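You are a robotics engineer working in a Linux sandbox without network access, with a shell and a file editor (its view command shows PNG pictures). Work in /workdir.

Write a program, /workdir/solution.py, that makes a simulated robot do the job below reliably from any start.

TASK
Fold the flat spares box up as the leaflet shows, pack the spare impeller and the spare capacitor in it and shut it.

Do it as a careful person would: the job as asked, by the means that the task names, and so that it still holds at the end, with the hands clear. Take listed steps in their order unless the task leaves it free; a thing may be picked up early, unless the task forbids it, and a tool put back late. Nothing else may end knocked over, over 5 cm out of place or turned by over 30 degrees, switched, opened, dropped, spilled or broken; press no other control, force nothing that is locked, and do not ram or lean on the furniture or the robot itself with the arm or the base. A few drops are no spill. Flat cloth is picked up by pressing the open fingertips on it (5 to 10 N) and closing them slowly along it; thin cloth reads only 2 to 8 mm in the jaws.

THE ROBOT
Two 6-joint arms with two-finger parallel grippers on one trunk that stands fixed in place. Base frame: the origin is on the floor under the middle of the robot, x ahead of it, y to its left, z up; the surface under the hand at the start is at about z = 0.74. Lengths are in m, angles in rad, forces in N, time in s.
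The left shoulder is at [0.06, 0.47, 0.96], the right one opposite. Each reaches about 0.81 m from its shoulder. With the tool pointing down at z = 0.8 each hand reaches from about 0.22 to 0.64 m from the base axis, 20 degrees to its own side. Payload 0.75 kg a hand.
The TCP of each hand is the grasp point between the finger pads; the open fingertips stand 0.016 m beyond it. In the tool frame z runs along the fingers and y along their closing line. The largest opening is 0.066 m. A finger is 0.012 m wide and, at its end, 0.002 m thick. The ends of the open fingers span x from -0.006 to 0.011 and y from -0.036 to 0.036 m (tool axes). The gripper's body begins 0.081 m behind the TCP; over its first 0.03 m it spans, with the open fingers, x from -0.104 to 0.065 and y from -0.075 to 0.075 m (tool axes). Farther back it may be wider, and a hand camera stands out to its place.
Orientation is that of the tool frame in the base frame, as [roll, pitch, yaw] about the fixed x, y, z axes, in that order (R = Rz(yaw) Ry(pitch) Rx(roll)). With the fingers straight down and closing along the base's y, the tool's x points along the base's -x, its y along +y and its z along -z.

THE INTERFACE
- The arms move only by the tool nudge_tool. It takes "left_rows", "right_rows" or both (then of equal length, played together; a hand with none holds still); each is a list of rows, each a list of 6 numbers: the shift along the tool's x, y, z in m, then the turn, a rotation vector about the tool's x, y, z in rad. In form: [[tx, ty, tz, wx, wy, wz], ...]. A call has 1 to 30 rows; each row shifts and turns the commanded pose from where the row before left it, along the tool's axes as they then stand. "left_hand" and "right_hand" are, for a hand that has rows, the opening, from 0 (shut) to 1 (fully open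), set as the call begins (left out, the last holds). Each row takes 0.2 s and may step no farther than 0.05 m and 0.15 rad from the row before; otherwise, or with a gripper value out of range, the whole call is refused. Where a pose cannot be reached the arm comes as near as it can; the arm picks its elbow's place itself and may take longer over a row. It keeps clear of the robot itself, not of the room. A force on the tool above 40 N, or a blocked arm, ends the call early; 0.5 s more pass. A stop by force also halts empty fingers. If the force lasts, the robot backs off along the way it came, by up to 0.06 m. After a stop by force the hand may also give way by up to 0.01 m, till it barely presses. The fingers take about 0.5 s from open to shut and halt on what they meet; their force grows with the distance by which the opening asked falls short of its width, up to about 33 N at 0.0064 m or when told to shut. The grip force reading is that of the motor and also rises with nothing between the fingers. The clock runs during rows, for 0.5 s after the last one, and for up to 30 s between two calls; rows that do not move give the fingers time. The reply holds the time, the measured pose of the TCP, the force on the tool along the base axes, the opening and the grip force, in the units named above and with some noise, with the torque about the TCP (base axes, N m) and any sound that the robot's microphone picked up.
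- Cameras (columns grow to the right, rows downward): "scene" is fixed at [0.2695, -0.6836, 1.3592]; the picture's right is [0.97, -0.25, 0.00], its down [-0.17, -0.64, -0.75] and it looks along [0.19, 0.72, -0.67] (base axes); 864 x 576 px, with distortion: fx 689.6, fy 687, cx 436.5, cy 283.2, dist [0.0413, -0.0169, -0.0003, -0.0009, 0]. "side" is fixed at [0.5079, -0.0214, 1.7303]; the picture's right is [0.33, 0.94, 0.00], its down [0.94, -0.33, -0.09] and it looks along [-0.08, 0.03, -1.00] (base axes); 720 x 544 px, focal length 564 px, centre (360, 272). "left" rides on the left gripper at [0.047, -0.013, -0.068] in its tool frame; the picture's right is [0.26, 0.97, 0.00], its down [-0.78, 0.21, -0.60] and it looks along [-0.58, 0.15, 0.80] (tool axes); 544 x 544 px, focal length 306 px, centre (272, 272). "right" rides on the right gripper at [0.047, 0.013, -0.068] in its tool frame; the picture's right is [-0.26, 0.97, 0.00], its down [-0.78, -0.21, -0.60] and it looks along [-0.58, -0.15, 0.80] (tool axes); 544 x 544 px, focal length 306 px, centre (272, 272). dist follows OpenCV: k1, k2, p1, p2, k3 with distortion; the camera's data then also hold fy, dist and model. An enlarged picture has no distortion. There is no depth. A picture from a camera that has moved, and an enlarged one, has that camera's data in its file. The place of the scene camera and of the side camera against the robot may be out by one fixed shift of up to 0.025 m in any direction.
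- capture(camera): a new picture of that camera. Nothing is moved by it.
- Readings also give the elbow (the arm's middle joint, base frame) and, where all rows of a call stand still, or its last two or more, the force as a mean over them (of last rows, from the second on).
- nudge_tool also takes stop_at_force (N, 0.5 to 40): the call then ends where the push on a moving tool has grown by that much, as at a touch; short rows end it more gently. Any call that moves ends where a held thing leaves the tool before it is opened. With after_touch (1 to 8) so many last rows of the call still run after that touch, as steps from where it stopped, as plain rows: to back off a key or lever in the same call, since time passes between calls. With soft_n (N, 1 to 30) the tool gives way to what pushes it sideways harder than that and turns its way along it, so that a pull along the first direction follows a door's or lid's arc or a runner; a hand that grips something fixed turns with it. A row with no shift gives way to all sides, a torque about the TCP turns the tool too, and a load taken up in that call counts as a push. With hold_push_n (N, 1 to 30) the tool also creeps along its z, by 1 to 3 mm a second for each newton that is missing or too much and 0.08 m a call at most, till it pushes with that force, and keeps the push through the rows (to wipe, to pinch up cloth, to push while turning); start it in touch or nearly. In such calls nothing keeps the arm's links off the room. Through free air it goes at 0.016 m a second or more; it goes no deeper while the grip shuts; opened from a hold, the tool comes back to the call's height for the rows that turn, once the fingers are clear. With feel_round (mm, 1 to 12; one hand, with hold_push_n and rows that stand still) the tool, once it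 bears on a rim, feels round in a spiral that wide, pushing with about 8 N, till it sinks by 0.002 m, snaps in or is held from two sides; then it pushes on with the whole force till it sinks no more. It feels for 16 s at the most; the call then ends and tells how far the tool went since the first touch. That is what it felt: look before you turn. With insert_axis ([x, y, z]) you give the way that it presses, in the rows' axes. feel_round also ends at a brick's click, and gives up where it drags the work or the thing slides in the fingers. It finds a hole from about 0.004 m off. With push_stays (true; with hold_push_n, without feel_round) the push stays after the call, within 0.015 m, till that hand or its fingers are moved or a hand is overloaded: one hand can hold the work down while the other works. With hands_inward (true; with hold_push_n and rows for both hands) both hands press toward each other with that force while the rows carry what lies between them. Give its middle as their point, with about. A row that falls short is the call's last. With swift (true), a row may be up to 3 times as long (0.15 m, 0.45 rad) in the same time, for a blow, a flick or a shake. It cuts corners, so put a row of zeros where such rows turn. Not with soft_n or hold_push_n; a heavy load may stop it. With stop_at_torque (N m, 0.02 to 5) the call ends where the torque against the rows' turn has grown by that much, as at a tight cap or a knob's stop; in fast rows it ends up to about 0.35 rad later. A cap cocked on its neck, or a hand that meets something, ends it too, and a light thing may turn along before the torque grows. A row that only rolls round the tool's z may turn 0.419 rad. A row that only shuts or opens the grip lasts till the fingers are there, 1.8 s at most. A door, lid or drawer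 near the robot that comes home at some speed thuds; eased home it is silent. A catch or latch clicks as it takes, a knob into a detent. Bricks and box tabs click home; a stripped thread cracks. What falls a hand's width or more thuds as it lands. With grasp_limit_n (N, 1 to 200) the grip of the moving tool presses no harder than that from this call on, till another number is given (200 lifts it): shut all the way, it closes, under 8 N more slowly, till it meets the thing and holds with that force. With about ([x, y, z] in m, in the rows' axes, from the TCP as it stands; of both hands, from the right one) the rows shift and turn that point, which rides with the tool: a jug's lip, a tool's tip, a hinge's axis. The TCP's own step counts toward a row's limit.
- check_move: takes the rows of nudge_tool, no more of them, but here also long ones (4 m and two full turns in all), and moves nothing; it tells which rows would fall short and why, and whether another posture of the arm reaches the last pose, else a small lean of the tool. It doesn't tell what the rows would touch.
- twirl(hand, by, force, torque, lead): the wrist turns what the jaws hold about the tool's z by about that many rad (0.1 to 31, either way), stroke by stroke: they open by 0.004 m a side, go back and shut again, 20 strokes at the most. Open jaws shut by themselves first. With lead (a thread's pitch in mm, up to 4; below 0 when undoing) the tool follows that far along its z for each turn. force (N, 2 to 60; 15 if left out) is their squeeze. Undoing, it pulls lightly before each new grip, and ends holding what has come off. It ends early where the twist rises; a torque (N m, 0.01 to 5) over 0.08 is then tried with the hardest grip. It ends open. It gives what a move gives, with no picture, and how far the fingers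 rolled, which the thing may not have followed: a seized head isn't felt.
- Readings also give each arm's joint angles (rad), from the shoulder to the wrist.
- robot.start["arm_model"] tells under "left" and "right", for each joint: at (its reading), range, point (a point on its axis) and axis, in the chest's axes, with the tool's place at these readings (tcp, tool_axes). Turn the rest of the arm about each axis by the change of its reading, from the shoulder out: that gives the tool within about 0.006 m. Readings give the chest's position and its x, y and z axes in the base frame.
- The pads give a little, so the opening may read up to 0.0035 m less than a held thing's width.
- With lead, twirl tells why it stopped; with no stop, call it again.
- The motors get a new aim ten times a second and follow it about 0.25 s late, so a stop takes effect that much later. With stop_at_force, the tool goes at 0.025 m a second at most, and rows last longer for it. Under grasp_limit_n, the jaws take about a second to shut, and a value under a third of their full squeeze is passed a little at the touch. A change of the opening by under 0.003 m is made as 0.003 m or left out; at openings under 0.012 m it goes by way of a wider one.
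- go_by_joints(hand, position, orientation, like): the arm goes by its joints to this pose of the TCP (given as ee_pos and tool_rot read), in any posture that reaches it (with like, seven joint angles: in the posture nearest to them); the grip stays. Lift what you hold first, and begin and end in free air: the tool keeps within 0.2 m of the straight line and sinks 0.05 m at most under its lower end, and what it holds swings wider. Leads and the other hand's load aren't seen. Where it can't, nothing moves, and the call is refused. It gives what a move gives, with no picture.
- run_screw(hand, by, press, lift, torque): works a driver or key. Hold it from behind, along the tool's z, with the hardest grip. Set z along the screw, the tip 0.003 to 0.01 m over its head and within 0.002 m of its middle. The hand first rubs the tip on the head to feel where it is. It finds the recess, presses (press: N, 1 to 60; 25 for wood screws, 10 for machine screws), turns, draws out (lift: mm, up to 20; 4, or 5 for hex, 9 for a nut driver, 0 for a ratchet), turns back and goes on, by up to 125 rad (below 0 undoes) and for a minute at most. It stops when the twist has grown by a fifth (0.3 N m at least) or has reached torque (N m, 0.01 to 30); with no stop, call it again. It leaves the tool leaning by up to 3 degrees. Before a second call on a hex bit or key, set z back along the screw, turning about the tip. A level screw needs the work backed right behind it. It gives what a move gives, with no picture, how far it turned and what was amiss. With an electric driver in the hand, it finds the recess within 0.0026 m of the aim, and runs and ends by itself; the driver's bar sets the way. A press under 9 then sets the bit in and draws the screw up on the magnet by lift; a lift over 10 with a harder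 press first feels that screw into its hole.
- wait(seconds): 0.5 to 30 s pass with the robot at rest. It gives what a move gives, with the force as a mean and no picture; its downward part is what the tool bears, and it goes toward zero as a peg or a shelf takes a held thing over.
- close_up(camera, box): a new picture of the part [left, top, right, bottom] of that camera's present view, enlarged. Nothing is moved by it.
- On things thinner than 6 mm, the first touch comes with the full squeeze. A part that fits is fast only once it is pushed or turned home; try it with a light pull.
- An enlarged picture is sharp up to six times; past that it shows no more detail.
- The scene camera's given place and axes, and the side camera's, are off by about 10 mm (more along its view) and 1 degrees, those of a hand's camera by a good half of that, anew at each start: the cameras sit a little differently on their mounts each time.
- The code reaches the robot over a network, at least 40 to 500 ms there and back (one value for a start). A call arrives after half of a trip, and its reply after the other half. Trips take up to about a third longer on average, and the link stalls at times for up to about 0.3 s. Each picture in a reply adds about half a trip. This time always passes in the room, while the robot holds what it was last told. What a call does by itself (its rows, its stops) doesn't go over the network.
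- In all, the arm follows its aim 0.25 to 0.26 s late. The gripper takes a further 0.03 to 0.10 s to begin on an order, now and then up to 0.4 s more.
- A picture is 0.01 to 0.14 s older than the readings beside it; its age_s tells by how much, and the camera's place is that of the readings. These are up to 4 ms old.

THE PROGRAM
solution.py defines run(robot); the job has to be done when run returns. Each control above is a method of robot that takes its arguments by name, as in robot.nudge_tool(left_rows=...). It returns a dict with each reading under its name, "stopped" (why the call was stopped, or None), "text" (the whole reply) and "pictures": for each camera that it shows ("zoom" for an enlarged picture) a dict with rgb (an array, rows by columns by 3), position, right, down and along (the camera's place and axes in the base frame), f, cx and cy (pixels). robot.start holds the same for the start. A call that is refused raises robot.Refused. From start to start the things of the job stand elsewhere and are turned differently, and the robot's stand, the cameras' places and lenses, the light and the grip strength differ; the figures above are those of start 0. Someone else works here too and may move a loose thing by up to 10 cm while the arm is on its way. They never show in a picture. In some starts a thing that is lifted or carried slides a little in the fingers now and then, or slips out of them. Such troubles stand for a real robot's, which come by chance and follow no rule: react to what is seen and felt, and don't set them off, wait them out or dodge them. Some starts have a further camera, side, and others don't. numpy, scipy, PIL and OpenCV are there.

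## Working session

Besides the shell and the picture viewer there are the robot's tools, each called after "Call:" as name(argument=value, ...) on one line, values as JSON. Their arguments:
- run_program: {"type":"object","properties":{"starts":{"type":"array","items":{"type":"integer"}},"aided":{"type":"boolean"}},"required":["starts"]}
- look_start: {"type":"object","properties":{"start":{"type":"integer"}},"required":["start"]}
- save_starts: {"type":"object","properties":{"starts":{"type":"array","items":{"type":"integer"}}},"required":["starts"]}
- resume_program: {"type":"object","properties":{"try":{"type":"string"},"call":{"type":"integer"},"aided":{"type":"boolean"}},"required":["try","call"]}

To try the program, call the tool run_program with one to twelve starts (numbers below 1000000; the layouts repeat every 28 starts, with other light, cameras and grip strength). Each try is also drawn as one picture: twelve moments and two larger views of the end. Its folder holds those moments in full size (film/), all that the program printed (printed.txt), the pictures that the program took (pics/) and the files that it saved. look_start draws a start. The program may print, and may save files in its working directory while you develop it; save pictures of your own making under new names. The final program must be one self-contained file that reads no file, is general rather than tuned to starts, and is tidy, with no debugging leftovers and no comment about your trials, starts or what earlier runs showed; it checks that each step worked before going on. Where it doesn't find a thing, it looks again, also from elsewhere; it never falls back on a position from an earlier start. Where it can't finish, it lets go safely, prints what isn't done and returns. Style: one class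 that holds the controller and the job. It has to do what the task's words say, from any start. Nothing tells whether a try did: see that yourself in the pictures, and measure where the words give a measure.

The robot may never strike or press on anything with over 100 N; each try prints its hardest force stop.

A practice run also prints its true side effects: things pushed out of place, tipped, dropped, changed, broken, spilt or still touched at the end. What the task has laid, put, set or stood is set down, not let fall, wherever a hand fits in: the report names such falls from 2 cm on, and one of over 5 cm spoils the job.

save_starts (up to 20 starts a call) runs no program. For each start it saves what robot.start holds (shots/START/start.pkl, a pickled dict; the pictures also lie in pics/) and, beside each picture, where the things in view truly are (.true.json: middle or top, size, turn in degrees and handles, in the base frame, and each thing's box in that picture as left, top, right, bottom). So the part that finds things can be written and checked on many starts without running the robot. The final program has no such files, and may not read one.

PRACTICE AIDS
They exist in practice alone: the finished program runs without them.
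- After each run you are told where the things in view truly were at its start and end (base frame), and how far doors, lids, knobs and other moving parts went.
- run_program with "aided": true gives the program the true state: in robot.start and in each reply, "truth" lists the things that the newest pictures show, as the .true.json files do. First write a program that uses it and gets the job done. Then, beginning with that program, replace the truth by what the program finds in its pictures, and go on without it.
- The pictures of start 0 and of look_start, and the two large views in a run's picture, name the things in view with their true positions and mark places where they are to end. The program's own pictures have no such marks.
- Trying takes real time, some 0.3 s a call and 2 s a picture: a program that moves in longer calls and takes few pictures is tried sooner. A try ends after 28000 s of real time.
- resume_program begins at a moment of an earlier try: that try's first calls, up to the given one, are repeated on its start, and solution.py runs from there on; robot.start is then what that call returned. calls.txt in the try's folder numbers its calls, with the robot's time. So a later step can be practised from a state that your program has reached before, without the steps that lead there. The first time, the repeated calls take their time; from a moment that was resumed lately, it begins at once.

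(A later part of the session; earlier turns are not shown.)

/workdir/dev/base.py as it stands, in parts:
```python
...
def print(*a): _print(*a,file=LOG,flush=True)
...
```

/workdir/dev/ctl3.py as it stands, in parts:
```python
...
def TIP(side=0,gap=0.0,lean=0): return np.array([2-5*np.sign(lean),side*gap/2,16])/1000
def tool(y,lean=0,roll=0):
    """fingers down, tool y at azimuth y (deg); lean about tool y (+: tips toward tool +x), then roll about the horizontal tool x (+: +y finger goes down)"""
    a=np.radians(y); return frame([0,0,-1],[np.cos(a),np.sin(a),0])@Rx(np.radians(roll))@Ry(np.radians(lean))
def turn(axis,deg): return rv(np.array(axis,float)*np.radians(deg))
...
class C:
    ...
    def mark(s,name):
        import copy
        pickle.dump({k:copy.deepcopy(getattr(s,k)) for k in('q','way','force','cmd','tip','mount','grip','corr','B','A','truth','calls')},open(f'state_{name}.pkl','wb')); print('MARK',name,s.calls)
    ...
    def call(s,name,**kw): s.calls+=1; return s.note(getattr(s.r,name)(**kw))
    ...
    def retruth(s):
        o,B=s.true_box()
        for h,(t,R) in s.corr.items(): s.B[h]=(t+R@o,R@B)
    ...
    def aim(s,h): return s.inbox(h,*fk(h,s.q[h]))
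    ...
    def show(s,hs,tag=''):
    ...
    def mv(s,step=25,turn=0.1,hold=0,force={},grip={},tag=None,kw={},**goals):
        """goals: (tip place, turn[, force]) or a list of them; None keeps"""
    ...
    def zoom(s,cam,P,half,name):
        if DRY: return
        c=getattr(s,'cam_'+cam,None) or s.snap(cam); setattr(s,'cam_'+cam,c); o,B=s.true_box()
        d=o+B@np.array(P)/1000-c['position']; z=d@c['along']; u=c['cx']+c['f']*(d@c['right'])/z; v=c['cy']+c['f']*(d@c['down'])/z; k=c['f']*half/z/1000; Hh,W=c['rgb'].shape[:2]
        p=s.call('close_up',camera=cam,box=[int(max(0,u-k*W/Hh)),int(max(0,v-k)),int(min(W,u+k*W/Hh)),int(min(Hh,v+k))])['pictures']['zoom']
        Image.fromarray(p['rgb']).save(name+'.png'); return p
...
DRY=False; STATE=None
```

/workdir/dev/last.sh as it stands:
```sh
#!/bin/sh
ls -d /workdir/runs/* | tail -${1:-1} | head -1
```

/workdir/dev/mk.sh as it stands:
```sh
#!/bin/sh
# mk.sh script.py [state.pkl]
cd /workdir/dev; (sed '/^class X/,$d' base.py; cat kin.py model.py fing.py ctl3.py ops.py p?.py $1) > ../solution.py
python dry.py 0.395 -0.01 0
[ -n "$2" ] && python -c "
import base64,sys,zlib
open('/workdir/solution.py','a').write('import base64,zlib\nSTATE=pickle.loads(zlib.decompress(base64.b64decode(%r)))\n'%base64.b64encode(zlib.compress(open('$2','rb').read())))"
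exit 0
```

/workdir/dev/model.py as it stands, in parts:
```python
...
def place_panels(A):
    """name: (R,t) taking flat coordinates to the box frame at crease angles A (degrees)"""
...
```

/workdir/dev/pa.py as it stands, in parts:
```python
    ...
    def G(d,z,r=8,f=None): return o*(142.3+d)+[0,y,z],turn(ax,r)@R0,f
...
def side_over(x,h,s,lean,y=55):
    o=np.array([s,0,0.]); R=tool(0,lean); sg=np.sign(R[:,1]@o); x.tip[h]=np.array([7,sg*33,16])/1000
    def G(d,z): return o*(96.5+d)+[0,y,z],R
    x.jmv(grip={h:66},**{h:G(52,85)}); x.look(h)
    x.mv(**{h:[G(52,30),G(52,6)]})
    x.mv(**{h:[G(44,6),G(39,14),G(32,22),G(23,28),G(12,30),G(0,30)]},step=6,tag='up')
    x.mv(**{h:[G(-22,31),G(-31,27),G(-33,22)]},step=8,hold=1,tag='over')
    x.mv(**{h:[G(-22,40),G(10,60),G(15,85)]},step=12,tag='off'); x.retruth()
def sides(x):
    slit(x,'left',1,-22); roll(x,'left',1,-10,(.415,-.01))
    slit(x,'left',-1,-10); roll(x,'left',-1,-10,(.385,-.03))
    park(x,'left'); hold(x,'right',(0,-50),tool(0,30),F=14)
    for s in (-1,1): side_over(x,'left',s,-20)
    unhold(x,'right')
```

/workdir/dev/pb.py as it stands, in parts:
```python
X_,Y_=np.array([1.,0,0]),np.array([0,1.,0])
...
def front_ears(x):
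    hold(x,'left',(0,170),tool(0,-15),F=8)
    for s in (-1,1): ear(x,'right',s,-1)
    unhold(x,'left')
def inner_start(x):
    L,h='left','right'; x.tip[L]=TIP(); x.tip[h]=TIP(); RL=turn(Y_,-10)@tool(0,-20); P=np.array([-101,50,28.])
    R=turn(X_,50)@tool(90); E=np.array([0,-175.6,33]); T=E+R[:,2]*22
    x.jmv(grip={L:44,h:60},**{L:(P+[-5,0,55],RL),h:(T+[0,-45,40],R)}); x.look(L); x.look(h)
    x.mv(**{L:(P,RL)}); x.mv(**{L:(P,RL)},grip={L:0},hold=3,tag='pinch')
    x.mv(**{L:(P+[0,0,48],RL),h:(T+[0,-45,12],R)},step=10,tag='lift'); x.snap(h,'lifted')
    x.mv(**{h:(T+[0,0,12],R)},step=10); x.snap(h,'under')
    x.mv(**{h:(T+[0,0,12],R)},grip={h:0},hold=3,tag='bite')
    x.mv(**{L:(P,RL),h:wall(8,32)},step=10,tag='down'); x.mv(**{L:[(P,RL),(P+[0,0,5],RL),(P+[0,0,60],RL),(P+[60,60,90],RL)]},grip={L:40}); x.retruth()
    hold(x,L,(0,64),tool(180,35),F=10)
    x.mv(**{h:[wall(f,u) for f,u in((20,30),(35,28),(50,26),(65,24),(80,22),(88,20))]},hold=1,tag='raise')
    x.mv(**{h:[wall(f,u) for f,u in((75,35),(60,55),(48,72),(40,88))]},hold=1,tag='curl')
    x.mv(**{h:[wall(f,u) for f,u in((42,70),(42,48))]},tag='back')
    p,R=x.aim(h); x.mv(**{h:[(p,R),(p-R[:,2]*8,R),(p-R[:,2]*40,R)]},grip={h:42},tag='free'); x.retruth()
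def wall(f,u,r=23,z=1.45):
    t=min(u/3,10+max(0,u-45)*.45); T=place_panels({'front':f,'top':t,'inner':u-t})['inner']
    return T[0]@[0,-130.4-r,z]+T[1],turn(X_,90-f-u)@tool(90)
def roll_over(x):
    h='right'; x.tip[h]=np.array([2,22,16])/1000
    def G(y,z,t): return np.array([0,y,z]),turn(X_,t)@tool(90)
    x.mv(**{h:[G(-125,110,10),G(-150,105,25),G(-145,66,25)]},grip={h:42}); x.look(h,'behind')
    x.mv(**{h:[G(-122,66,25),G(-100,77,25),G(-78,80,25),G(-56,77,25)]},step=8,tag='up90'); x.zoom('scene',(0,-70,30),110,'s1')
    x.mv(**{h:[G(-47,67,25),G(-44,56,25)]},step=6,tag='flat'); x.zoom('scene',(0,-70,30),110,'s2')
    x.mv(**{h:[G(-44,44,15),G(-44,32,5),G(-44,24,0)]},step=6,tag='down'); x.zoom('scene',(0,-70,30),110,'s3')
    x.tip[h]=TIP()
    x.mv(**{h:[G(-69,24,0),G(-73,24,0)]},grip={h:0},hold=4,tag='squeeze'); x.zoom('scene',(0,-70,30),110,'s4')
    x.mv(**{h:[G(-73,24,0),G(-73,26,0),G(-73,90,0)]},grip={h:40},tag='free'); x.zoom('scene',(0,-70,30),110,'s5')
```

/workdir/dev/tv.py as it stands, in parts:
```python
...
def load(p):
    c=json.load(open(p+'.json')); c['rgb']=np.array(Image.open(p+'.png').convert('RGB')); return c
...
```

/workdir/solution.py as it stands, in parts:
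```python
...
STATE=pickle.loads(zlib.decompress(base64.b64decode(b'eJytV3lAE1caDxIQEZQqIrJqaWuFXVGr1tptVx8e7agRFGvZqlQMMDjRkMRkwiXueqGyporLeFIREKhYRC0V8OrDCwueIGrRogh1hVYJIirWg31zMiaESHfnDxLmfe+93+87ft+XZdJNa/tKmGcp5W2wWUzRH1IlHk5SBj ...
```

View /workdir/tmp/m.png

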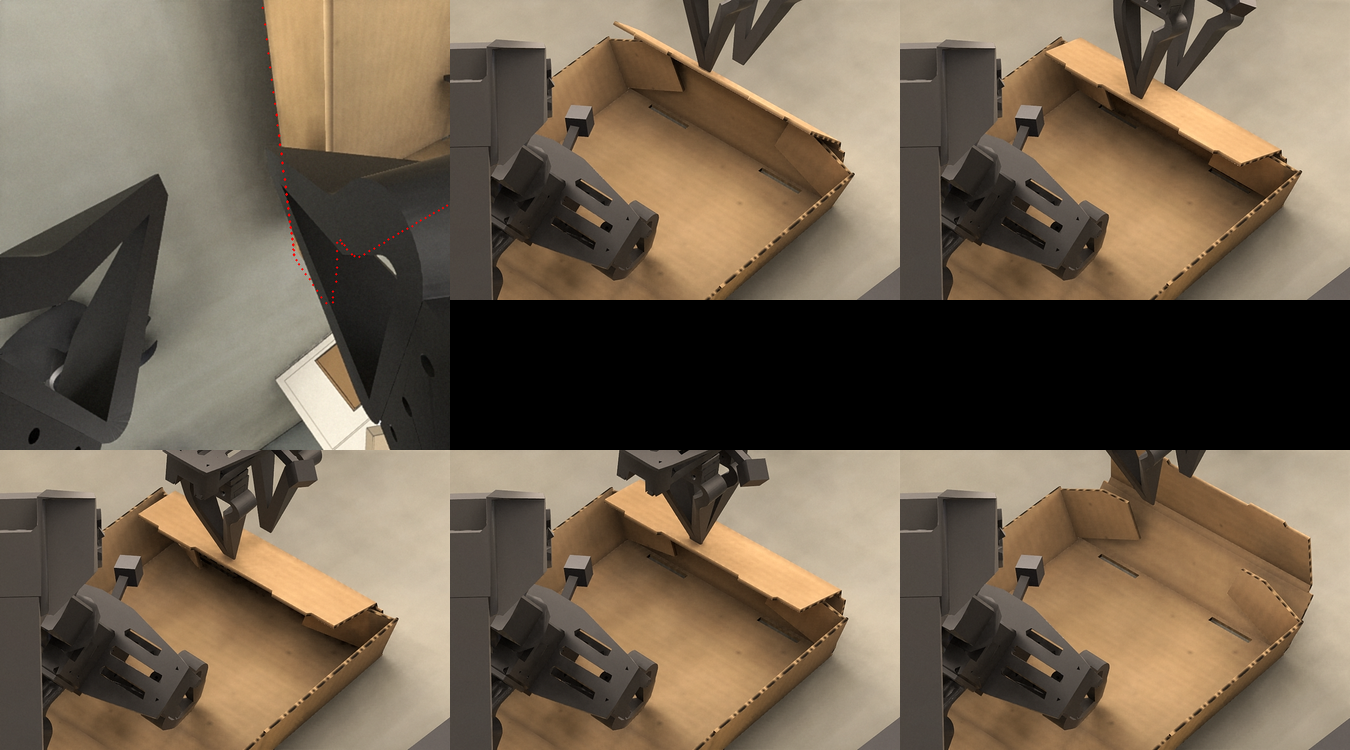

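View /workdir/start0/pics/000_scene.png

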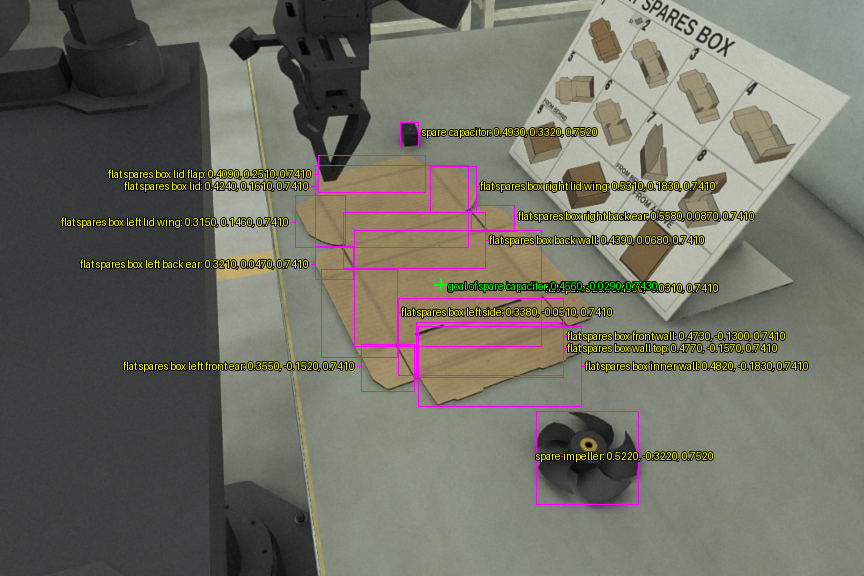

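```bash
cd /workdir; python -c "
import json,glob
f=sorted(glob.glob('shots/5/pics/*scene*.true.json'))[0]
d=json.load(open(f))
d=d if isinstance(d,list) else d.get('things',d)
for t in d: print({k:v for k,v in t.items() if k not in('box','pixels')})
" | cut -c1-330; ls runs/036_start5; cat runs/036_start5/printed.txt | head -20
```

```text
{'name': 'flat spares box', 'centre': [0.387, -0.017, 0.741], 'size': [0.193, 0.153, 0.003], 'yaw': -14.0, 'tilt': 0, 'foot_top_z': [0.74, 0.743]}
{'name': 'spare impeller', 'centre': [0.534, -0.287, 0.752], 'size': [0.098, 0.1, 0.025], 'yaw': -124.0, 'tilt': 0, 'foot_top_z': [0.74, 0.765]}
{'name': 'flat spares box inside', 'top': [0.387, -0.015, 0.743], 'size': [0.166, 0.116], 'yaw': -14.0}
{'name': 'spare capacitor', 'centre': [0.41, 0.456, 0.752], 'size': [0.038, 0.024, 0.024], 'yaw': 113.0, 'tilt': 0, 'foot_top_z': [0.74, 0.764]}
{'name': 'flat spares box inner wall', 'centre': [0.349, -0.166, 0.741], 'handles': [[0.345, -0.181, 0.741]], 'moves': 'turns', 'axis': [-0.97, 0.25, 0.0], 'pivot': [0.355, -0.143, 0.741], 'now': 0.0, 'shut_open': [90.0, 0.0]}
{'name': 'flat spares box wall top', 'centre': [0.355, -0.14, 0.741], 'moves': 'turns', 'axis': [-0.97, 0.25, 0.0], 'pivot': [0.356, -0.137, 0.741], 'now': -0.0, 'shut_open': [90.0, 0.0]}
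{'name': 'flat spares box front wall', 'centre': [0.362, -0.114, 0.741], 'moves': 'turns', 'axis': [-0.97, 0.25, 0.0], 'pivot': [0.368, -0.091, 0.741], 'now': -0.0, 'shut_open': [90.0, 0.0]}
{'name': 'flat spares box right front ear', 'centre': [0.478, -0.146, 0.741], 'handles': [[0.468, -0.167, 0.741]], 'moves': 'turns', 'axis': [-0.97, 0.25, 0.0], 'pivot': [0.486, -0.118, 0.741], 'now': -0.0, 'shut_open': [90.0, 0.0]}
{'name': 'flat spares box left front ear', 'centre': [0.245, -0.087, 0.741], 'handles': [[0.249, -0.111, 0.741]], 'moves': 'turns', 'axis': [-0.97, 0.25, 0.0], 'pivot': [0.252, -0.058, 0.741], 'now': -0.0, 'shut_open': [90.0, 0.0]}
{'name': 'flat spares box right side', 'centre': [0.503, -0.047, 0.741], 'moves': 'turns', 'axis': [-0.25, -0.97, 0.0], 'pivot': [0.48, -0.041, 0.741], 'now': 0.0, 'shut_open': [90.0, 0.0]}
{'name': 'flat spares box left lid wing', 'centre': [0.329, 0.202, 0.741], 'handles': [[0.319, 0.216, 0.741]], 'moves': 'turns', 'axis': [0.25, 0.97, 0.0], 'pivot': [0.345, 0.195, 0.741], 'now': 0.0, 'shut_open': [90.0, 0.0]}
{'name': 'flat spares box left back ear', 'centre': [0.295, 0.109, 0.741], 'handles': [[0.309, 0.126, 0.741]], 'moves': 'turns', 'axis': [0.97, -0.25, 0.0], 'pivot': [0.288, 0.084, 0.741], 'now': 0.0, 'shut_open': [90.0, 0.0]}
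{'name': 'flat spares box lid', 'centre': [0.435, 0.172, 0.741], 'moves': 'turns', 'axis': [0.97, -0.25, 0.0], 'pivot': [0.417, 0.103, 0.741], 'now': 0.0, 'shut_open': [90.0, 0.0]}
{'name': 'flat spares box left side', 'centre': [0.27, 0.012, 0.741], 'moves': 'turns', 'axis': [0.25, 0.97, 0.0], 'pivot': [0.293, 0.007, 0.741], 'now': 0.0, 'shut_open': [90.0, 0.0]}
{'name': 'flat spares box back wall', 'centre': [0.411, 0.08, 0.741], 'moves': 'turns', 'axis': [0.97, -0.25, 0.0], 'pivot': [0.405, 0.057, 0.741], 'now': -0.0, 'shut_open': [90.0, 0.0]}
{'name': 'flat spares box lid flap', 'centre': [0.457, 0.26, 0.741], 'handles': [[0.46, 0.271, 0.741]], 'moves': 'turns', 'axis': [0.97, -0.25, 0.0], 'pivot': [0.452, 0.241, 0.741], 'now': 0.0, 'shut_open': [90.0, 0.0]}
behind.png
calls.txt
data.pkl
film
film.png
lifted.png
log.txt
look017.pkl
look019.pkl
look030.pkl
look032.pkl
look045.pkl
look049.pkl
look055.pkl
look062.pkl
look067.pkl
look074.pkl
look082.pkl
look083.pkl
look095.pkl
look104.pkl
n0.png
n1.png
n2.png
n3.png
pics
printed.txt
s1.png
s2.png
s3.png
s4.png
s5.png
solution.py
state_ears.pkl
state_front.pkl
state_inner.pkl
state_sides.pkl
under.png
```

```bash
cd /workdir/dev; python - <<'E'
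s=open('pa.py').read()
s=s.replace("""    x.mv(**{h:[G(-22,40),G(10,60),G(15,85)]},step=12,tag='off'); x.retruth()""","""    x.mv(**{h:[G(-38,15),G(-40,9),(*G(-40,5),[0,0,-8])]},step=5,hold=1,tag='flat')
    x.mv(**{h:[(*G(-36,22),[0,0,0]),G(-22,40),G(10,60),G(15,85)]},step=12,tag='off'); x.retruth()""")
open('pa.py','w').write(s)
E
cat > e24.py <<'E'
def run(robot):
    x=C(robot,STATE)
    sides(x); x.mark('sides')
    if DRY: x.A={'side+':88,'side-':88}
    x.zoom('scene',(0,0,30),180,'s0')
    front_ears(x); x.mark('ears')
    inner_start(x); x.mark('inner')
    roll_over(x); x.mark('front')
E
./mk.sh e24.py ../runs/033_start5/state_placed.pkl
```

```text
MARK sides 37
MARK ears 53
MARK inner 69
MARK front 75
time 163
```

Call:
resume_program(try="033_start5", call=15, aided=true)

```text
start 5: the program crashed; ended at 87 s after 39 calls; force stops 1, the hardest at 40 N; side effects: sp box is still touched; picture: runs/037_start5/film.png
truly, at the start (base frame, m): flat spares box middle [0.387, -0.017, 0.741], turned -14.0 degrees; spare impeller middle [0.534, -0.287, 0.752], turned -124.0 degrees; flat spares box inside top [0.387, -0.015, 0.743], turned -14.0 degrees; spare capacitor middle [0.41, 0.456, 0.752], turned 113.0 degrees; flat spares box inner wall middle [0.349, -0.166, 0.741], turned to 0.0 degrees (shut 90.0, open 0.0); flat spares box wall top middle [0.355, -0.14, 0.741], turned to -0.0 degrees (shut 90.0, open 0.0); flat spares box front wall middle [0.362, -0.114, 0.741], turned to -0.0 degrees (shut 90.0, open 0.0); flat spares box right front ear middle [0.478, -0.146, 0.741], turned to -0.0 degrees (shut 90.0, open 0.0); flat spares box left front ear middle [0.245, -0.087, 0.741], turned to -0.0 degrees (shut 90.0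, open 0.0); flat spares box right side middle [0.503, -0.047, 0.741], turned to 0.0 degrees (shut 90.0, open 0.0); flat spares box left lid wing middle [0.329, 0.202, 0.741], turned to 0.0 degrees (shut 90.0, open 0.0); flat spares box left back ear middle [0.295, 0.109, 0.741], turned to 0.0 degrees (shut 90.0, open 0.0); flat spares box lid middle [0.435, 0.172, 0.741], turned to 0.0 degrees (shut 90.0, open 0.0); flat spares box left side middle [0.27, 0.012, 0.741], turned to 0.0 degrees (shut 90.0, open 0.0); flat spares box back wall middle [0.411, 0.08, 0.741], turned to -0.0 degrees (shut 90.0, open 0.0); flat spares box lid flap middle [0.457, 0.26, 0.741], turned to 0.0 degrees (shut 90.0, open 0.0)
truly, at the end (base frame, m): flat spares box middle [0.412, -0.028, 0.742], turned -4.0 degrees; spare impeller middle [0.534, -0.287, 0.752], turned -124.0 degrees; flat spares box inside top [0.412, -0.026, 0.743], turned -4.0 degrees; spare capacitor middle [0.41, 0.456, 0.752], turned 113.0 degrees; flat spares box front wall middle [0.406, -0.128, 0.742], turned to 0.1 degrees (shut 90.0, open 0.0); flat spares box wall top middle [0.404, -0.155, 0.742], turned to 0.2 degrees (shut 90.0, open 0.0); flat spares box inner wall middle [0.402, -0.181, 0.742], turned to 0.0 degrees (shut 90.0, open 0.0); flat spares box left side middle [0.31, -0.021, 0.765], turned to 77.1 degrees (shut 90.0, open 0.0); flat spares box left back ear middle [0.312, 0.078, 0.763], turned to -9.9 degrees (shut 90.0, open 0.0); flat spares box left front ear middle [0.299, -0.123, 0.763], turned to -9.9 degrees (shut 90.0, open 0.0); flat spares box right front ear middle [0.524, -0.137, 0.751], turned to 0.0 degrees (shut 90.0, open 0.0); flat spares box right side middle [0.53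, -0.035, 0.751], turned to 22.6 degrees (shut 90.0, open 0.0); flat spares box back wall middle [0.418, 0.072, 0.742], turned to -0.0 degrees (shut 90.0, open 0.0); flat spares box left lid wing middle [0.315, 0.177, 0.742], turned to 0.7 degrees (shut 90.0, open 0.0); flat spares box right back ear middle [0.536, 0.064, 0.751], turned to 1.0 degrees (shut 90.0, open 0.0); flat spares box lid middle [0.424, 0.167, 0.741], turned to 0.0 degrees (shut 90.0, open 0.0)
truly, parts that move: flat spares box inner wall turns from 90 (shut) to 0 (open) degrees: 0 at the start, 0 to 0 on the way, 0 at the end; flat spares box wall top turns from 90 (shut) to 0 (open) degrees: -0 at the start, -0 to 0.2 on the way, 0.2 at the end; flat spares box front wall turns from 90 (shut) to 0 (open) degrees: -0 at the start, -0 to 0.1 on the way, 0.1 at the end; flat spares box right front ear turns from 90 (shut) to 0 (open) degrees: -0 at the start, -0 to 0.1 on the way, 0 at the end; flat spares box left front ear turns from 90 (shut) to 0 (open) degrees: -0 at the start, -27.3 to 0.3 on the way, -9.9 at the end; flat spares box right side turns from 90 (shut) to 0 (open) degrees: 0 at the start, -1.3 to 49.6 on the way, 22.6 at the end; flat spares box left lid wing turns from 90 (shut) to 0 (open) degrees: 0 at the start, 0 to 0.7 on the way, 0.7 at the end; flat spares box left back ear turns from 90 (shut) to 0 (open) degrees: 0 at the start, -27.3 to 2.5 on the way, -9.9 at the end
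Traceback (most recent call last):
  File "solution.py", line 511, in run
    sides(x); x.mark('sides')
    ~~~~~^^^
  File "solution.py", line 460, in sides
    for s in (-1,1): side_over(x,'left',s,-20)
                     ~~~~~~~~~^^^^^^^^^^^^^^^^
  File "solution.py", line 450, in side_over
    x.jmv(grip={h:66},**{h:G(52,85)}); x.look(h)
    ~~~~~^^^^^^^^^^^^^^^^^^^^^^^^^^^^
  File "solution.py", line 357, in jmv
    q1={h:s.solve(h,p,R) for h,(p,R) in goals.items()}
          ~~~~~~~^^^^^^^
  File "solution.py", line 273, in solve
    if q is None: raise RuntimeError(f'out of reach {h} {p}')
                  ^^^^^^^^^^^^^^^^^^^^^^^^^^^^^^^^^^^^^^^^^^^
RuntimeError: out of reach left [0.5311 0.0038 0.8446]
```

```bash
cd /workdir; d=$(dev/last.sh); tail -9 $d/log.txt
```

```text
carry l -123,82,8 e 1,0,-1 F 10,-9,-5 g 40.3/31 |  @[388, -25, 742] 1 0
open l -96,99,78 e -1,2,-1 F 4,-4,-5 g 52.4/0 | side-=23 @[389, -26, 741] 2 0
  look r 45 66 0.79 [-1  4 -1] [-1 -1  1]
  look l 49 77 0.93 [-4 -1  0] [0 1 0]
up l -104,53,29 e -8,-2,-1 F -10,8,5 g 66.0/0 | side-=78 @[392, -25, 741] 1 0
over l -73,51,23 e -9,-4,1 F -14,12,10 g 66.0/0 | ear-=-4 rear-=-4 side-=137 @[394, -25, 741] 1 0
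STOP stopped in row 6 (left hand): the force on the tool passed its limit at 40 N (the readings are from 
flat l -66,50,20 e 0,0,0 F -1,2,6 g 66.0/0 | ear-=-27 rear-=-27 side-=146 @[397, -28, 741] 1 0
off l -109,54,94 e 3,-1,9 F 6,-5,-4 g 66.0/0 | ear-=-10 rear-=-10 side-=77 @[412, -28, 742] -4 0
```

```bash
cd /workdir/dev; python - <<'E'
s=open('pa.py').read()
s=s.replace("""    x.mv(**{h:[G(-38,15),G(-40,9),(*G(-40,5),[0,0,-8])]},step=5,hold=1,tag='flat')
""","""    x.mv(**{h:[G(-37,18),G(-39,15)]},step=3,hold=1,tag='flat')
    if s<0: x.call('wait',seconds=15); x.show([h],'waited')
""")
open('pa.py','w').write(s)
s=open('pb.py').read()
a=s.index("    x.mv(**{h:[wall(f,u) for f,u in((20,30)"); b=s.index("    p,R=x.aim(h); x.mv(**{h:[(p,R),(p-R[:,2]*8")
s=s[:a]+"""    x.mv(**{h:[wall(f,u) for f,u in((10,50),(10,70),(10,90),(10,110),(8,128))]},hold=1,tag='curl')
    x.mv(**{h:[wall(f,u) for f,u in((12,100),(20,75),(35,62),(50,56),(65,52),(80,50))]},hold=1,tag='raise')
    x.mv(**{h:[wall(f,u) for f,u in((60,56),(40,62))]},tag='back')
"""+s[b:]
open('pb.py','w').write(s)
E
cat > e24.py <<'E'
def run(robot):
    x=C(robot,STATE)
    sides(x); x.mark('sides')
    if DRY: x.A={'side+':77,'side-':77}
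    front_ears(x); x.mark('ears')
    inner_start(x); x.mark('inner'); x.zoom('scene',(0,-70,30),130,'s0')
E
./mk.sh e24.py ../runs/033_start5/state_placed.pkl
```

```text
MARK sides 38
MARK ears 54
   !! curl r.limit=2 l.cam-wrist=14
   !! raise r.rail-cam=-7 l.cam-rail=-7 r.limit=-4 r.reach=1
   !! back r.rail-cam=8 l.cam-rail=8
MARK inner 70
time 167
```

```bash
cd /workdir/dev; sed -i 's/((12,100),(20,75),(35,62),(50,56),(65,52),(80,50))/((12,100),(20,75),(35,62),(50,54),(64,48))/; s/((60,56),(40,62))/((50,56),(32,62))/; s/(10,110),(8,128))/(8,108),(5,126))/' pb.py; ./mk.sh e24.py ../runs/033_start5/state_placed.pkl
```

```text
MARK sides 38
MARK ears 54
MARK inner 70
time 166
```

Call:
resume_program(try="033_start5", call=15, aided=true)

```text
start 5: the program ran to its end; ended at 190 s after 91 calls; force stops 0; side effects: sp box is still touched; picture: runs/038_start5/film.png
truly, at the start (base frame, m): flat spares box middle [0.387, -0.017, 0.741], turned -14.0 degrees; spare impeller middle [0.534, -0.287, 0.752], turned -124.0 degrees; flat spares box inside top [0.387, -0.015, 0.743], turned -14.0 degrees; spare capacitor middle [0.41, 0.456, 0.752], turned 113.0 degrees; flat spares box inner wall middle [0.349, -0.166, 0.741], turned to 0.0 degrees (shut 90.0, open 0.0); flat spares box wall top middle [0.355, -0.14, 0.741], turned to -0.0 degrees (shut 90.0, open 0.0); flat spares box front wall middle [0.362, -0.114, 0.741], turned to -0.0 degrees (shut 90.0, open 0.0); flat spares box right front ear middle [0.478, -0.146, 0.741], turned to -0.0 degrees (shut 90.0, open 0.0); flat spares box left front ear middle [0.245, -0.087, 0.741], turned to -0.0 degrees (shut 90.0, open 0.0); flat spares box right side middle [0.503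, -0.047, 0.741], turned to 0.0 degrees (shut 90.0, open 0.0); flat spares box left lid wing middle [0.329, 0.202, 0.741], turned to 0.0 degrees (shut 90.0, open 0.0); flat spares box left back ear middle [0.295, 0.109, 0.741], turned to 0.0 degrees (shut 90.0, open 0.0); flat spares box lid middle [0.435, 0.172, 0.741], turned to 0.0 degrees (shut 90.0, open 0.0); flat spares box left side middle [0.27, 0.012, 0.741], turned to 0.0 degrees (shut 90.0, open 0.0); flat spares box back wall middle [0.411, 0.08, 0.741], turned to -0.0 degrees (shut 90.0, open 0.0); flat spares box lid flap middle [0.457, 0.26, 0.741], turned to 0.0 degrees (shut 90.0, open 0.0)
truly, at the end (base frame, m): flat spares box middle [0.398, -0.013, 0.741], turned 4.0 degrees; spare impeller middle [0.534, -0.287, 0.752], turned -124.0 degrees; flat spares box inside top [0.397, -0.011, 0.743], turned 4.0 degrees; spare capacitor middle [0.41, 0.456, 0.752], turned 113.0 degrees; flat spares box back wall middle [0.39, 0.087, 0.741], turned to 0.1 degrees (shut 90.0, open 0.0); flat spares box inner wall middle [0.407, -0.144, 0.783], turned to 56.2 degrees (shut 90.0, open 0.0); flat spares box wall top middle [0.407, -0.136, 0.76], turned to 1.4 degrees (shut 90.0, open 0.0); flat spares box right back ear middle [0.495, 0.094, 0.763], turned to -0.9 degrees (shut 90.0, open 0.0); flat spares box front wall middle [0.405, -0.111, 0.75], turned to 20.8 degrees (shut 90.0, open 0.0); flat spares box left back ear middle [0.284, 0.078, 0.764], turned to -14.5 degrees (shut 90.0, open 0.0); flat spares box right side middle [0.502, -0.005, 0.764], turned to 70.4 degrees (shut 90.0, open 0.0); flat spares box right front ear middle [0.48, -0.085, 0.773], turned to 81.2 degrees (shut 90.0, open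 0.0); flat spares box left side middle [0.297, -0.02, 0.765], turned to 80.6 degrees (shut 90.0, open 0.0); flat spares box left front ear middle [0.332, -0.095, 0.769], turned to 81.7 degrees (shut 90.0, open 0.0); flat spares box lid middle [0.383, 0.182, 0.742], turned to -0.1 degrees (shut 90.0, open 0.0); flat spares box right lid wing middle [0.492, 0.193, 0.742], turned to 0.6 degrees (shut 90.0, open 0.0)
truly, parts that move: flat spares box inner wall turns from 90 (shut) to 0 (open) degrees: 0 at the start, 0 to 110.4 on the way, 56.2 at the end; flat spares box wall top turns from 90 (shut) to 0 (open) degrees: -0 at the start, -0 to 13.8 on the way, 1.4 at the end; flat spares box front wall turns from 90 (shut) to 0 (open) degrees: -0 at the start, -1.1 to 49.2 on the way, 20.8 at the end; flat spares box right front ear turns from 90 (shut) to 0 (open) degrees: -0 at the start, -3.2 to 155.7 on the way, 81.2 at the end; flat spares box left front ear turns from 90 (shut) to 0 (open) degrees: -0 at the start, -30.8 to 158.4 on the way, 81.7 at the end; flat spares box right side turns from 90 (shut) to 0 (open) degrees: 0 at the start, -0.8 to 136.3 on the way, 70.4 at the end; flat spares box left lid wing turns from 90 (shut) to 0 (open) degrees: 0 at the start, 0 to 0.8 on the way, 0.7 at the end; flat spares box left back ear turns from 90 (shut) to 0 (open) degrees: 0 at the start, -30.7 to 2.7 on the way, -14.5 at the end
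```

```bash
cd /workdir; d=$(dev/last.sh); tail -n +17 $d/log.txt
```

```text
carry l -123,84,8 e 1,1,-1 F 10,-9,-5 g 40.3/31 |  @[388, -24, 742] 1 0
open l -94,99,78 e 1,1,-1 F 10,-9,-5 g 52.4/0 | side-=23 @[390, -26, 741] 2 0
  look r 45 65 0.74 [ 0  4 -1] [-1 -1  1]
  look l 49 79 0.92 [-4 -2  1] [0 1 0]
up l -104,52,30 e -7,-3,0 F -10,8,5 g 66.0/0 | side-=78 @[394, -25, 741] 1 0
over l -72,53,23 e -9,-2,1 F -14,13,10 g 66.0/0 | ear-=-4 rear-=-4 side-=137 @[396, -25, 741] 1 0
flat l -66,51,20 e -9,-4,5 F -19,17,16 g 66.0/0 | ear-=-20 rear-=-20 side-=144 @[399, -28, 741] 0 0
waited l -64,51,19 e -6,-4,4 F -11,11,13 g 66.0/0 | ear-=-31 rear-=-31 side-=147 @[401, -28, 741] 0 0
off l -112,58,84 e -1,3,-1 F 5,-5,-5 g 66.0/0 | ear-=-14 rear-=-15 side-=88 
  look l 57 73 0.84 [  0 -12   0] [-1  0  0]
up l 106,62,36 e 10,7,6 F 17,-8,-3 g 66.0/0 | side+=66 @[395, -24, 741] 2 0
over l 69,56,28 e 5,1,6 F 3,0,8 g 66.0/0 | side+=126 @[394, -24, 741] 2 0
flat l 66,56,24 e 8,1,9 F 10,-4,8 g 66.0/0 | ear+=-3 side+=136 rear+=-3 
off l 111,57,85 e -1,2,0 F -1,1,-5 g 66.0/0 | ear+=-1 side+=71 rear+=-1 @[394, -24, 741] 3 0
MARK sides 63
  look l 65 154 0.83 [ 9  5 -2] [ 0 -1  0]
hold l -1,171,4 e -1,1,1 F -3,4,15 g 65.6/0 |  @[394, -25, 742] 2 0
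  look r 70 37 0.74 [-1  3  2] [ 3  1 -1]
pinch r -99,-110,35 e -2,-1,0 F -7,-8,3 g 1.8/33 | ear-=2 side-=91 @[390, -27, 742] 1 0
twist r -85,-41,35 e -1,-1,0 F 3,4,0 g 2.2/33 | ear-=158 side-=94 @[391, -27, 742] 2 0
free r -61,-72,91 e -1,0,1 F -1,0,-5 g 26.0/0 | ear-=82 side-=88 @[392, -27, 741] 2 0
  look r 77 101 0.74 [ 2 -8 -5] [-2  1  0]
pinch r 97,-110,33 e 1,0,-2 F 15,10,0 g 1.8/33 | side+=90 back=-1 @[391, -27, 742] 2 0
twist r 84,-45,31 e 0,-5,-4 F -17,-19,2 g 2.0/33 | ear+=156 side+=88 back=0 @[392, -27, 742] 2 0
free r 61,-71,90 e 1,1,0 F -1,-1,-5 g 26.0/0 | ear+=82 side+=70 
MARK ears 83
  look l 85 86 0.91 [-8  7  0] [0 1 1]
  look r 86 112 0.99 [-12   4  -5] [0 0 1]
pinch l -100,48,29 e 1,-2,1 F -2,2,2 g 1.8/33 | side-=80 @[394, -27, 742] 2 0
lift l -101,52,74 e 0,2,-2 F 0,0,-6 g 1.8/33 | side-=68 back=-1 @[390, -23, 768] 2 12
lift r 1,-204,30 e 1,0,-1 F -6,-1,3 g 59.8/0 |  
bite r 4,-156,32 e 4,2,1 F -4,-2,6 g 5.7/33 | inner=16 top=12 front=-1 @[389, -20, 768] 3 12
down l -103,52,28 e -2,2,0 F -1,4,7 g 2.0/33 | inner=21 top=14 front=4 side-=81 @[391, -19, 742] 3 0
down r 5,-150,26 e 5,-3,1 F -7,-9,7 g 2.0/33 |  
  look l 98 31 0.44 [0 0 0] [ 0  0 -1]
curl r -2,-109,27 e -2,4,-1 F -10,-14,3 g 2.0/32 | inner=110 top=12 front=6 @[395, -14, 741] 4 0
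raise r 1,-94,69 e 1,-4,-3 F -11,-17,0 g 2.0/33 | inner=59 top=4 front=49 back=1 @[398, -12, 743] 5 1
back r 2,-120,54 e 2,0,0 F 10,9,-3 g 2.0/33 | inner=62 front=27 @[398, -13, 741] 4 0
free r 1,-117,95 e 1,0,1 F -1,0,-6 g 41.8/0 | inner=56 top=1 front=21 
MARK inner 104
```

```bash
cd /workdir/dev; python - <<'E'
s=open('pa.py').read()
a=s.index("    x.mv(**{h:[G(-37,18)"); b=s.index("def sides(x)")
s=s[:a]+"""    for k,w in enumerate((5,10,15,30) if s<0 else (30,)):
        if k: x.mv(**{h:[G(10,34),G(-22,31),G(-31,27),G(-33,22)]},step=8,hold=1,tag='over')
        if s>0: x.mv(**{h:[G(-37,18),G(-40,12)]},step=3,hold=1,tag='flat')
        x.call('wait',seconds=w); x.show([h],'waited')
        x.mv(**{h:[(*G(-30,28),[0,0,0]),G(-22,34),G(15,40)]},step=12,tag='off')
    x.mv(**{h:G(15,85)}); x.retruth()
"""+s[b:]
open('pa.py','w').write(s)
E
cat > e25.py <<'E'
def run(robot):
    x=C(robot,STATE)
    sides(x); x.mark('sides')
    x.call('wait',seconds=30); x.show(['left'],'later')
E
./mk.sh e25.py ../runs/033_start5/state_placed.pkl
```

```text
MARK sides 49
time 211
```

Call:
resume_program(try="033_start5", call=15, aided=true)

```text
start 5: the program ran to its end; ended at 236 s after 60 calls; force stops 0; side effects: none; picture: runs/039_start5/film.png
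truly, at the start (base frame, m): flat spares box middle [0.387, -0.017, 0.741], turned -14.0 degrees; spare impeller middle [0.534, -0.287, 0.752], turned -124.0 degrees; flat spares box inside top [0.387, -0.015, 0.743], turned -14.0 degrees; spare capacitor middle [0.41, 0.456, 0.752], turned 113.0 degrees; flat spares box inner wall middle [0.349, -0.166, 0.741], turned to 0.0 degrees (shut 90.0, open 0.0); flat spares box wall top middle [0.355, -0.14, 0.741], turned to -0.0 degrees (shut 90.0, open 0.0); flat spares box front wall middle [0.362, -0.114, 0.741], turned to -0.0 degrees (shut 90.0, open 0.0); flat spares box right front ear middle [0.478, -0.146, 0.741], turned to -0.0 degrees (shut 90.0, open 0.0); flat spares box left front ear middle [0.245, -0.087, 0.741], turned to -0.0 degrees (shut 90.0, open 0.0); flat spares box right side middle [0.503, -0.047, 0.741], turned to 0.0 degrees (shut 90.0, open 0.0); flat spares box left lid wing middle [0.329, 0.202, 0.741], turned to 0.0 degrees (shut 90.0, open 0.0); flat spares box left back ear middle [0.295, 0.109, 0.741], turned to 0.0 degrees (shut 90.0, open 0.0); flat spares box lid middle [0.435, 0.172, 0.741], turned to 0.0 degrees (shut 90.0, open 0.0); flat spares box left side middle [0.27, 0.012, 0.741], turned to 0.0 degrees (shut 90.0, open 0.0); flat spares box back wall middle [0.411, 0.08, 0.741], turned to -0.0 degrees (shut 90.0, open 0.0); flat spares box lid flap middle [0.457, 0.26, 0.741], turned to 0.0 degrees (shut 90.0, open 0.0)
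truly, at the end (base frame, m): flat spares box middle [0.389, -0.024, 0.742], turned 2.0 degrees; spare impeller middle [0.534, -0.287, 0.752], turned -124.0 degrees; flat spares box inside top [0.389, -0.023, 0.743], turned 2.0 degrees; spare capacitor middle [0.41, 0.456, 0.752], turned 113.0 degrees; flat spares box right side middle [0.487, -0.021, 0.765], turned to 86.1 degrees (shut 90.0, open 0.0); flat spares box right back ear middle [0.489, 0.078, 0.765], turned to -10.3 degrees (shut 90.0, open 0.0); flat spares box front wall middle [0.393, -0.125, 0.742], turned to 0.0 degrees (shut 90.0, open 0.0); flat spares box wall top middle [0.394, -0.151, 0.742], turned to 0.2 degrees (shut 90.0, open 0.0); flat spares box right front ear middle [0.496, -0.123, 0.765], turned to -10.3 degrees (shut 90.0, open 0.0); flat spares box left front ear middle [0.293, -0.13, 0.765], turned to -0.3 degrees (shut 90.0, open 0.0); flat spares box inner wall middle [0.394, -0.178, 0.742], turned to 0.1 degrees (shut 90.0, open 0.0); flat spares box left side middle [0.29, -0.028, 0.765], turned to 83.4 degrees (shut 90.0, open 0.0); flat spares box back wall middle [0.386, 0.076, 0.742], turned to -0.0 degrees (shut 90.0, open 0.0); flat spares box right lid wing middle [0.493, 0.177, 0.742], turned to 0.5 degrees (shut 90.0, open 0.0); flat spares box lid middle [0.383, 0.171, 0.742], turned to 0.0 degrees (shut 90.0, open 0.0); flat spares box left back ear middle [0.287, 0.072, 0.765], turned to -0.2 degrees (shut 90.0, open 0.0)
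truly, parts that move: flat spares box inner wall turns from 90 (shut) to 0 (open) degrees: 0 at the start, 0 to 0.1 on the way, 0.1 at the end; flat spares box wall top turns from 90 (shut) to 0 (open) degrees: -0 at the start, -0 to 0.3 on the way, 0.2 at the end; flat spares box front wall turns from 90 (shut) to 0 (open) degrees: -0 at the start, -0 to -0 on the way, 0 at the end; flat spares box right front ear turns from 90 (shut) to 0 (open) degrees: -0 at the start, -23.6 to 0.1 on the way, -10.3 at the end; flat spares box left front ear turns from 90 (shut) to 0 (open) degrees: -0 at the start, -12.1 to 0.5 on the way, -0.3 at the end; flat spares box right side turns from 90 (shut) to 0 (open) degrees: 0 at the start, -1 to 144.5 on the way, 86.1 at the end; flat spares box left lid wing turns from 90 (shut) to 0 (open) degrees: 0 at the start, 0 to 0.8 on the way, 0.7 at the end; flat spares box left back ear turns from 90 (shut) to 0 (open) degrees: 0 at the start, -12.1 to 3.4 on the way, -0.2 at the end
```

```bash
cd /workdir; d=$(dev/last.sh); tail -n +21 $d/log.txt
```

```text
up l -103,53,29 e -7,-2,-1 F -10,8,5 g 66.0/0 | side-=80 @[391, -24, 741] 1 0
over l -71,52,23 e -8,-3,1 F -14,12,9 g 66.0/0 | ear-=-4 rear-=-4 side-=137 @[392, -25, 741] 1 0
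waited l -70,52,22 e -6,-3,0 F -12,9,7 g 66.0/0 | ear-=-10 rear-=-10 side-=139 @[393, -25, 741] 1 0
off l -111,56,38 e 1,1,-2 F 7,-9,-3 g 66.0/0 | ear-=-1 rear-=-1 side-=81 
over l -70,53,23 e -7,-2,1 F -12,11,8 g 66.0/0 | ear-=-5 rear-=-5 side-=137 
waited l -68,53,22 e -5,-2,0 F -10,8,9 g 66.0/0 | ear-=-12 rear-=-12 side-=140 @[394, -25, 741] 1 0
off l -112,56,39 e -1,1,-1 F 6,-9,-5 g 66.0/0 | ear-=-0 rear-=-0 side-=83 
over l -69,53,24 e -6,-2,2 F -11,12,9 g 66.0/0 | ear-=-4 rear-=-4 side-=137 
waited l -67,52,22 e -4,-3,0 F -8,8,8 g 66.0/0 | ear-=-12 rear-=-12 side-=140 
off l -112,55,38 e -1,0,-2 F 6,-9,-4 g 66.0/0 | ear-=-0 rear-=-0 side-=84 
over l -70,52,23 e -6,-3,1 F -9,8,7 g 66.0/0 | ear-=-2 rear-=-2 side-=136 
waited l -68,52,22 e -4,-3,0 F -6,5,7 g 66.0/0 | ear-=-11 rear-=-11 side-=140 @[395, -25, 741] 1 0
off l -113,55,38 e -1,0,-2 F 7,-9,-5 g 66.0/0 | ear-=-0 rear-=-0 side-=84 
  look l 66 72 0.8 [  0 -10   3] [-1  0  0]
up l 105,60,36 e 8,5,6 F 16,-9,-3 g 66.0/0 | side+=72 @[391, -23, 741] 2 0
over l 67,56,27 e 4,1,5 F 4,-2,8 g 66.0/0 | side+=135 rear+=-1 
flat l 66,55,24 e 10,0,12 F 8,-1,13 g 66.0/0 | ear+=-9 side+=139 rear+=-9 
waited l 64,55,21 e 8,0,9 F 2,3,12 g 66.0/0 | ear+=-24 side+=144 rear+=-24 
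off l 109,56,38 e -2,1,-2 F -12,9,2 g 66.0/0 | ear+=-10 side+=86 rear+=-10 
MARK sides 74
later l 121,50,98 e 2,-2,13 F 3,-4,-1 g 66.0/0 |  @[389, -24, 742] 2 0
```

```bash
cd /workdir/dev; python - <<'E'
s=open('pa.py').read()
a=s.index("    for k,w in enumerate"); b=s.index("def sides(x)")
s=s[:a]+"""    x.mv(**{h:[G(-37,18),G(-40,13)] if s>0 else G(-36,18)},step=3,hold=1,tag='flat')
    x.call('wait',seconds=7); x.show([h],'waited')
    x.mv(**{h:[G(-30,28),G(-22,36),G(5,55),G(5,80)]},step=12,tag='off'); x.retruth()
"""+s[b:]
open('pa.py','w').write(s)
s=open('pb.py').read()
s=s.replace("RL=turn(Y_,-10)@tool(0,-20); P=np.array([-101,50,28.])","RL=turn(Y_,-4)@tool(0,-20); P=np.array([-98.5,50,28.])")
s=s.replace("L:(P+[0,0,48],RL),h:","L:(P+[11,0,47],turn(Y_,13)@RL),h:")
s=s.replace("hold=1,tag='curl')","hold=1,tag='curl'); x.call('wait',seconds=6)")
s=s[:s.index("def roll_over")]+"""def spot(f,u,r=30):
    t=min(90,max(u/9,(u-75)*.85)); T=place_panels({'front':f,'top':t,'inner':u-t})['inner']
    return T[0]@[0,-130.4-r,0]+T[1]
def roll_over(x):
    h='right'; x.tip[h]=np.array([2,30.5,16])/1000; Z=lambda n:x.zoom('scene',(0,-70,30),110,n)
    def R(t): return turn(X_,t)@tool(90)
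    x.mv(**{h:[([0,-125,110],R(10)),([0,-150,100],R(30)),(spot(25,68)+[0,-18,0],R(35))]},grip={h:60}); Z('s0')
    x.mv(**{h:[(spot(f,u),R(40)) for f,u in((25,68),(40,68),(60,70),(78,76),(85,88))]},step=8,tag='up90'); Z('s1')
    x.mv(**{h:(spot(87,102),R(40))},step=5,tag='flat'); Z('s2')
    x.tip[h]=TIP(); A=np.array([0,-78.6,24])
    for u in (110,130,150):
        B=spot(88,u); d=B-A; g=np.linalg.norm(d)
        x.mv(**{h:((A+B)/2,R(np.degrees(np.arctan2(d[2],d[1]))))},grip={h:g},hold=1,tag=f'u{u}')
    Z('s3')
    x.mv(**{h:([0,-73.4,22],R(0))},grip={h:0},hold=4,tag='squeeze'); Z('s4')
    x.mv(**{h:[([0,-73.4,22],R(0)),([0,-73.4,26],R(0)),([0,-73.4,80],R(0))]},grip={h:40},tag='free'); Z('s5')
"""
open('pb.py','w').write(s)
E
cat > e26.py <<'E'
def run(robot):
    x=C(robot,STATE)
    sides(x); x.mark('sides')
    if DRY: x.A={'side+':86,'side-':86}
    front_ears(x); x.mark('ears')
    inner_start(x); x.mark('inner')
    roll_over(x); x.mark('front')
E
./mk.sh e26.py ../runs/033_start5/state_placed.pkl
```

```text
MARK sides 39
MARK ears 55
MARK inner 72
MARK front 80
time 185
```

Call:
resume_program(try="033_start5", call=15, aided=true)

```text
start 5: the program ran to its end; ended at 212 s after 107 calls; force stops 0; side effects: sp box is still touched; picture: runs/040_start5/film.png
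truly, at the start (base frame, m): flat spares box middle [0.387, -0.017, 0.741], turned -14.0 degrees; spare impeller middle [0.534, -0.287, 0.752], turned -124.0 degrees; flat spares box inside top [0.387, -0.015, 0.743], turned -14.0 degrees; spare capacitor middle [0.41, 0.456, 0.752], turned 113.0 degrees; flat spares box inner wall middle [0.349, -0.166, 0.741], turned to 0.0 degrees (shut 90.0, open 0.0); flat spares box wall top middle [0.355, -0.14, 0.741], turned to -0.0 degrees (shut 90.0, open 0.0); flat spares box front wall middle [0.362, -0.114, 0.741], turned to -0.0 degrees (shut 90.0, open 0.0); flat spares box right front ear middle [0.478, -0.146, 0.741], turned to -0.0 degrees (shut 90.0, open 0.0); flat spares box left front ear middle [0.245, -0.087, 0.741], turned to -0.0 degrees (shut 90.0, open 0.0); flat spares box right side middle [0.503, -0.047, 0.741], turned to 0.0 degrees (shut 90.0, open 0.0); flat spares box left lid wing middle [0.329, 0.202, 0.741], turned to 0.0 degrees (shut 90.0, open 0.0); flat spares box left back ear middle [0.295, 0.109, 0.741], turned to 0.0 degrees (shut 90.0, open 0.0); flat spares box lid middle [0.435, 0.172, 0.741], turned to 0.0 degrees (shut 90.0, open 0.0); flat spares box left side middle [0.27, 0.012, 0.741], turned to 0.0 degrees (shut 90.0, open 0.0); flat spares box back wall middle [0.411, 0.08, 0.741], turned to -0.0 degrees (shut 90.0, open 0.0); flat spares box lid flap middle [0.457, 0.26, 0.741], turned to 0.0 degrees (shut 90.0, open 0.0)
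truly, at the end (base frame, m): flat spares box middle [0.393, 0.03, 0.741], turned 6.0 degrees; spare impeller middle [0.534, -0.287, 0.752], turned -124.0 degrees; flat spares box inside top [0.393, 0.031, 0.743], turned 6.0 degrees; spare capacitor middle [0.41, 0.456, 0.752], turned 113.0 degrees; flat spares box inner wall middle [0.407, -0.098, 0.789], turned to 54.3 degrees (shut 90.0, open 0.0); flat spares box back wall middle [0.382, 0.129, 0.741], turned to 0.0 degrees (shut 90.0, open 0.0); flat spares box right side middle [0.492, 0.04, 0.765], turned to 82.1 degrees (shut 90.0, open 0.0); flat spares box wall top middle [0.406, -0.091, 0.764], turned to 0.5 degrees (shut 90.0, open 0.0); flat spares box front wall middle [0.404, -0.068, 0.752], turned to 26.7 degrees (shut 90.0, open 0.0); flat spares box right front ear middle [0.472, -0.039, 0.769], turned to 82.1 degrees (shut 90.0, open 0.0); flat spares box left side middle [0.294, 0.019, 0.765], turned to 81.8 degrees (shut 90.0, open 0.0); flat spares box right back ear middle [0.484, 0.14, 0.764], turned to -4.7 degrees (shut 90.0, open 0.0); flat spares box left front ear middle [0.331, -0.055, 0.769], turned to 81.4 degrees (shut 90.0, open 0.0); flat spares box left back ear middle [0.278, 0.117, 0.764], turned to -10.6 degrees (shut 90.0, open 0.0); flat spares box lid middle [0.372, 0.224, 0.741], turned to -0.0 degrees (shut 90.0, open 0.0); flat spares box right lid wing middle [0.481, 0.239, 0.742], turned to 0.5 degrees (shut 90.0, open 0.0)
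truly, parts that move: flat spares box inner wall turns from 90 (shut) to 0 (open) degrees: 0 at the start, 0 to 114 on the way, 54.3 at the end; flat spares box wall top turns from 90 (shut) to 0 (open) degrees: -0 at the start, -0 to 14 on the way, 0.5 at the end; flat spares box front wall turns from 90 (shut) to 0 (open) degrees: -0 at the start, -0.8 to 54.7 on the way, 26.7 at the end; flat spares box right front ear turns from 90 (shut) to 0 (open) degrees: -0 at the start, -17.6 to 157.3 on the way, 82.1 at the end; flat spares box left front ear turns from 90 (shut) to 0 (open) degrees: -0 at the start, -26 to 157.1 on the way, 81.4 at the end; flat spares box right side turns from 90 (shut) to 0 (open) degrees: 0 at the start, -1.1 to 142.5 on the way, 82.1 at the end; flat spares box left lid wing turns from 90 (shut) to 0 (open) degrees: 0 at the start, 0 to 0.7 on the way, 0.7 at the end; flat spares box left back ear turns from 90 (shut) to 0 (open) degrees: 0 at the start, -26 to 3.5 on the way, -10.6 at the end
```

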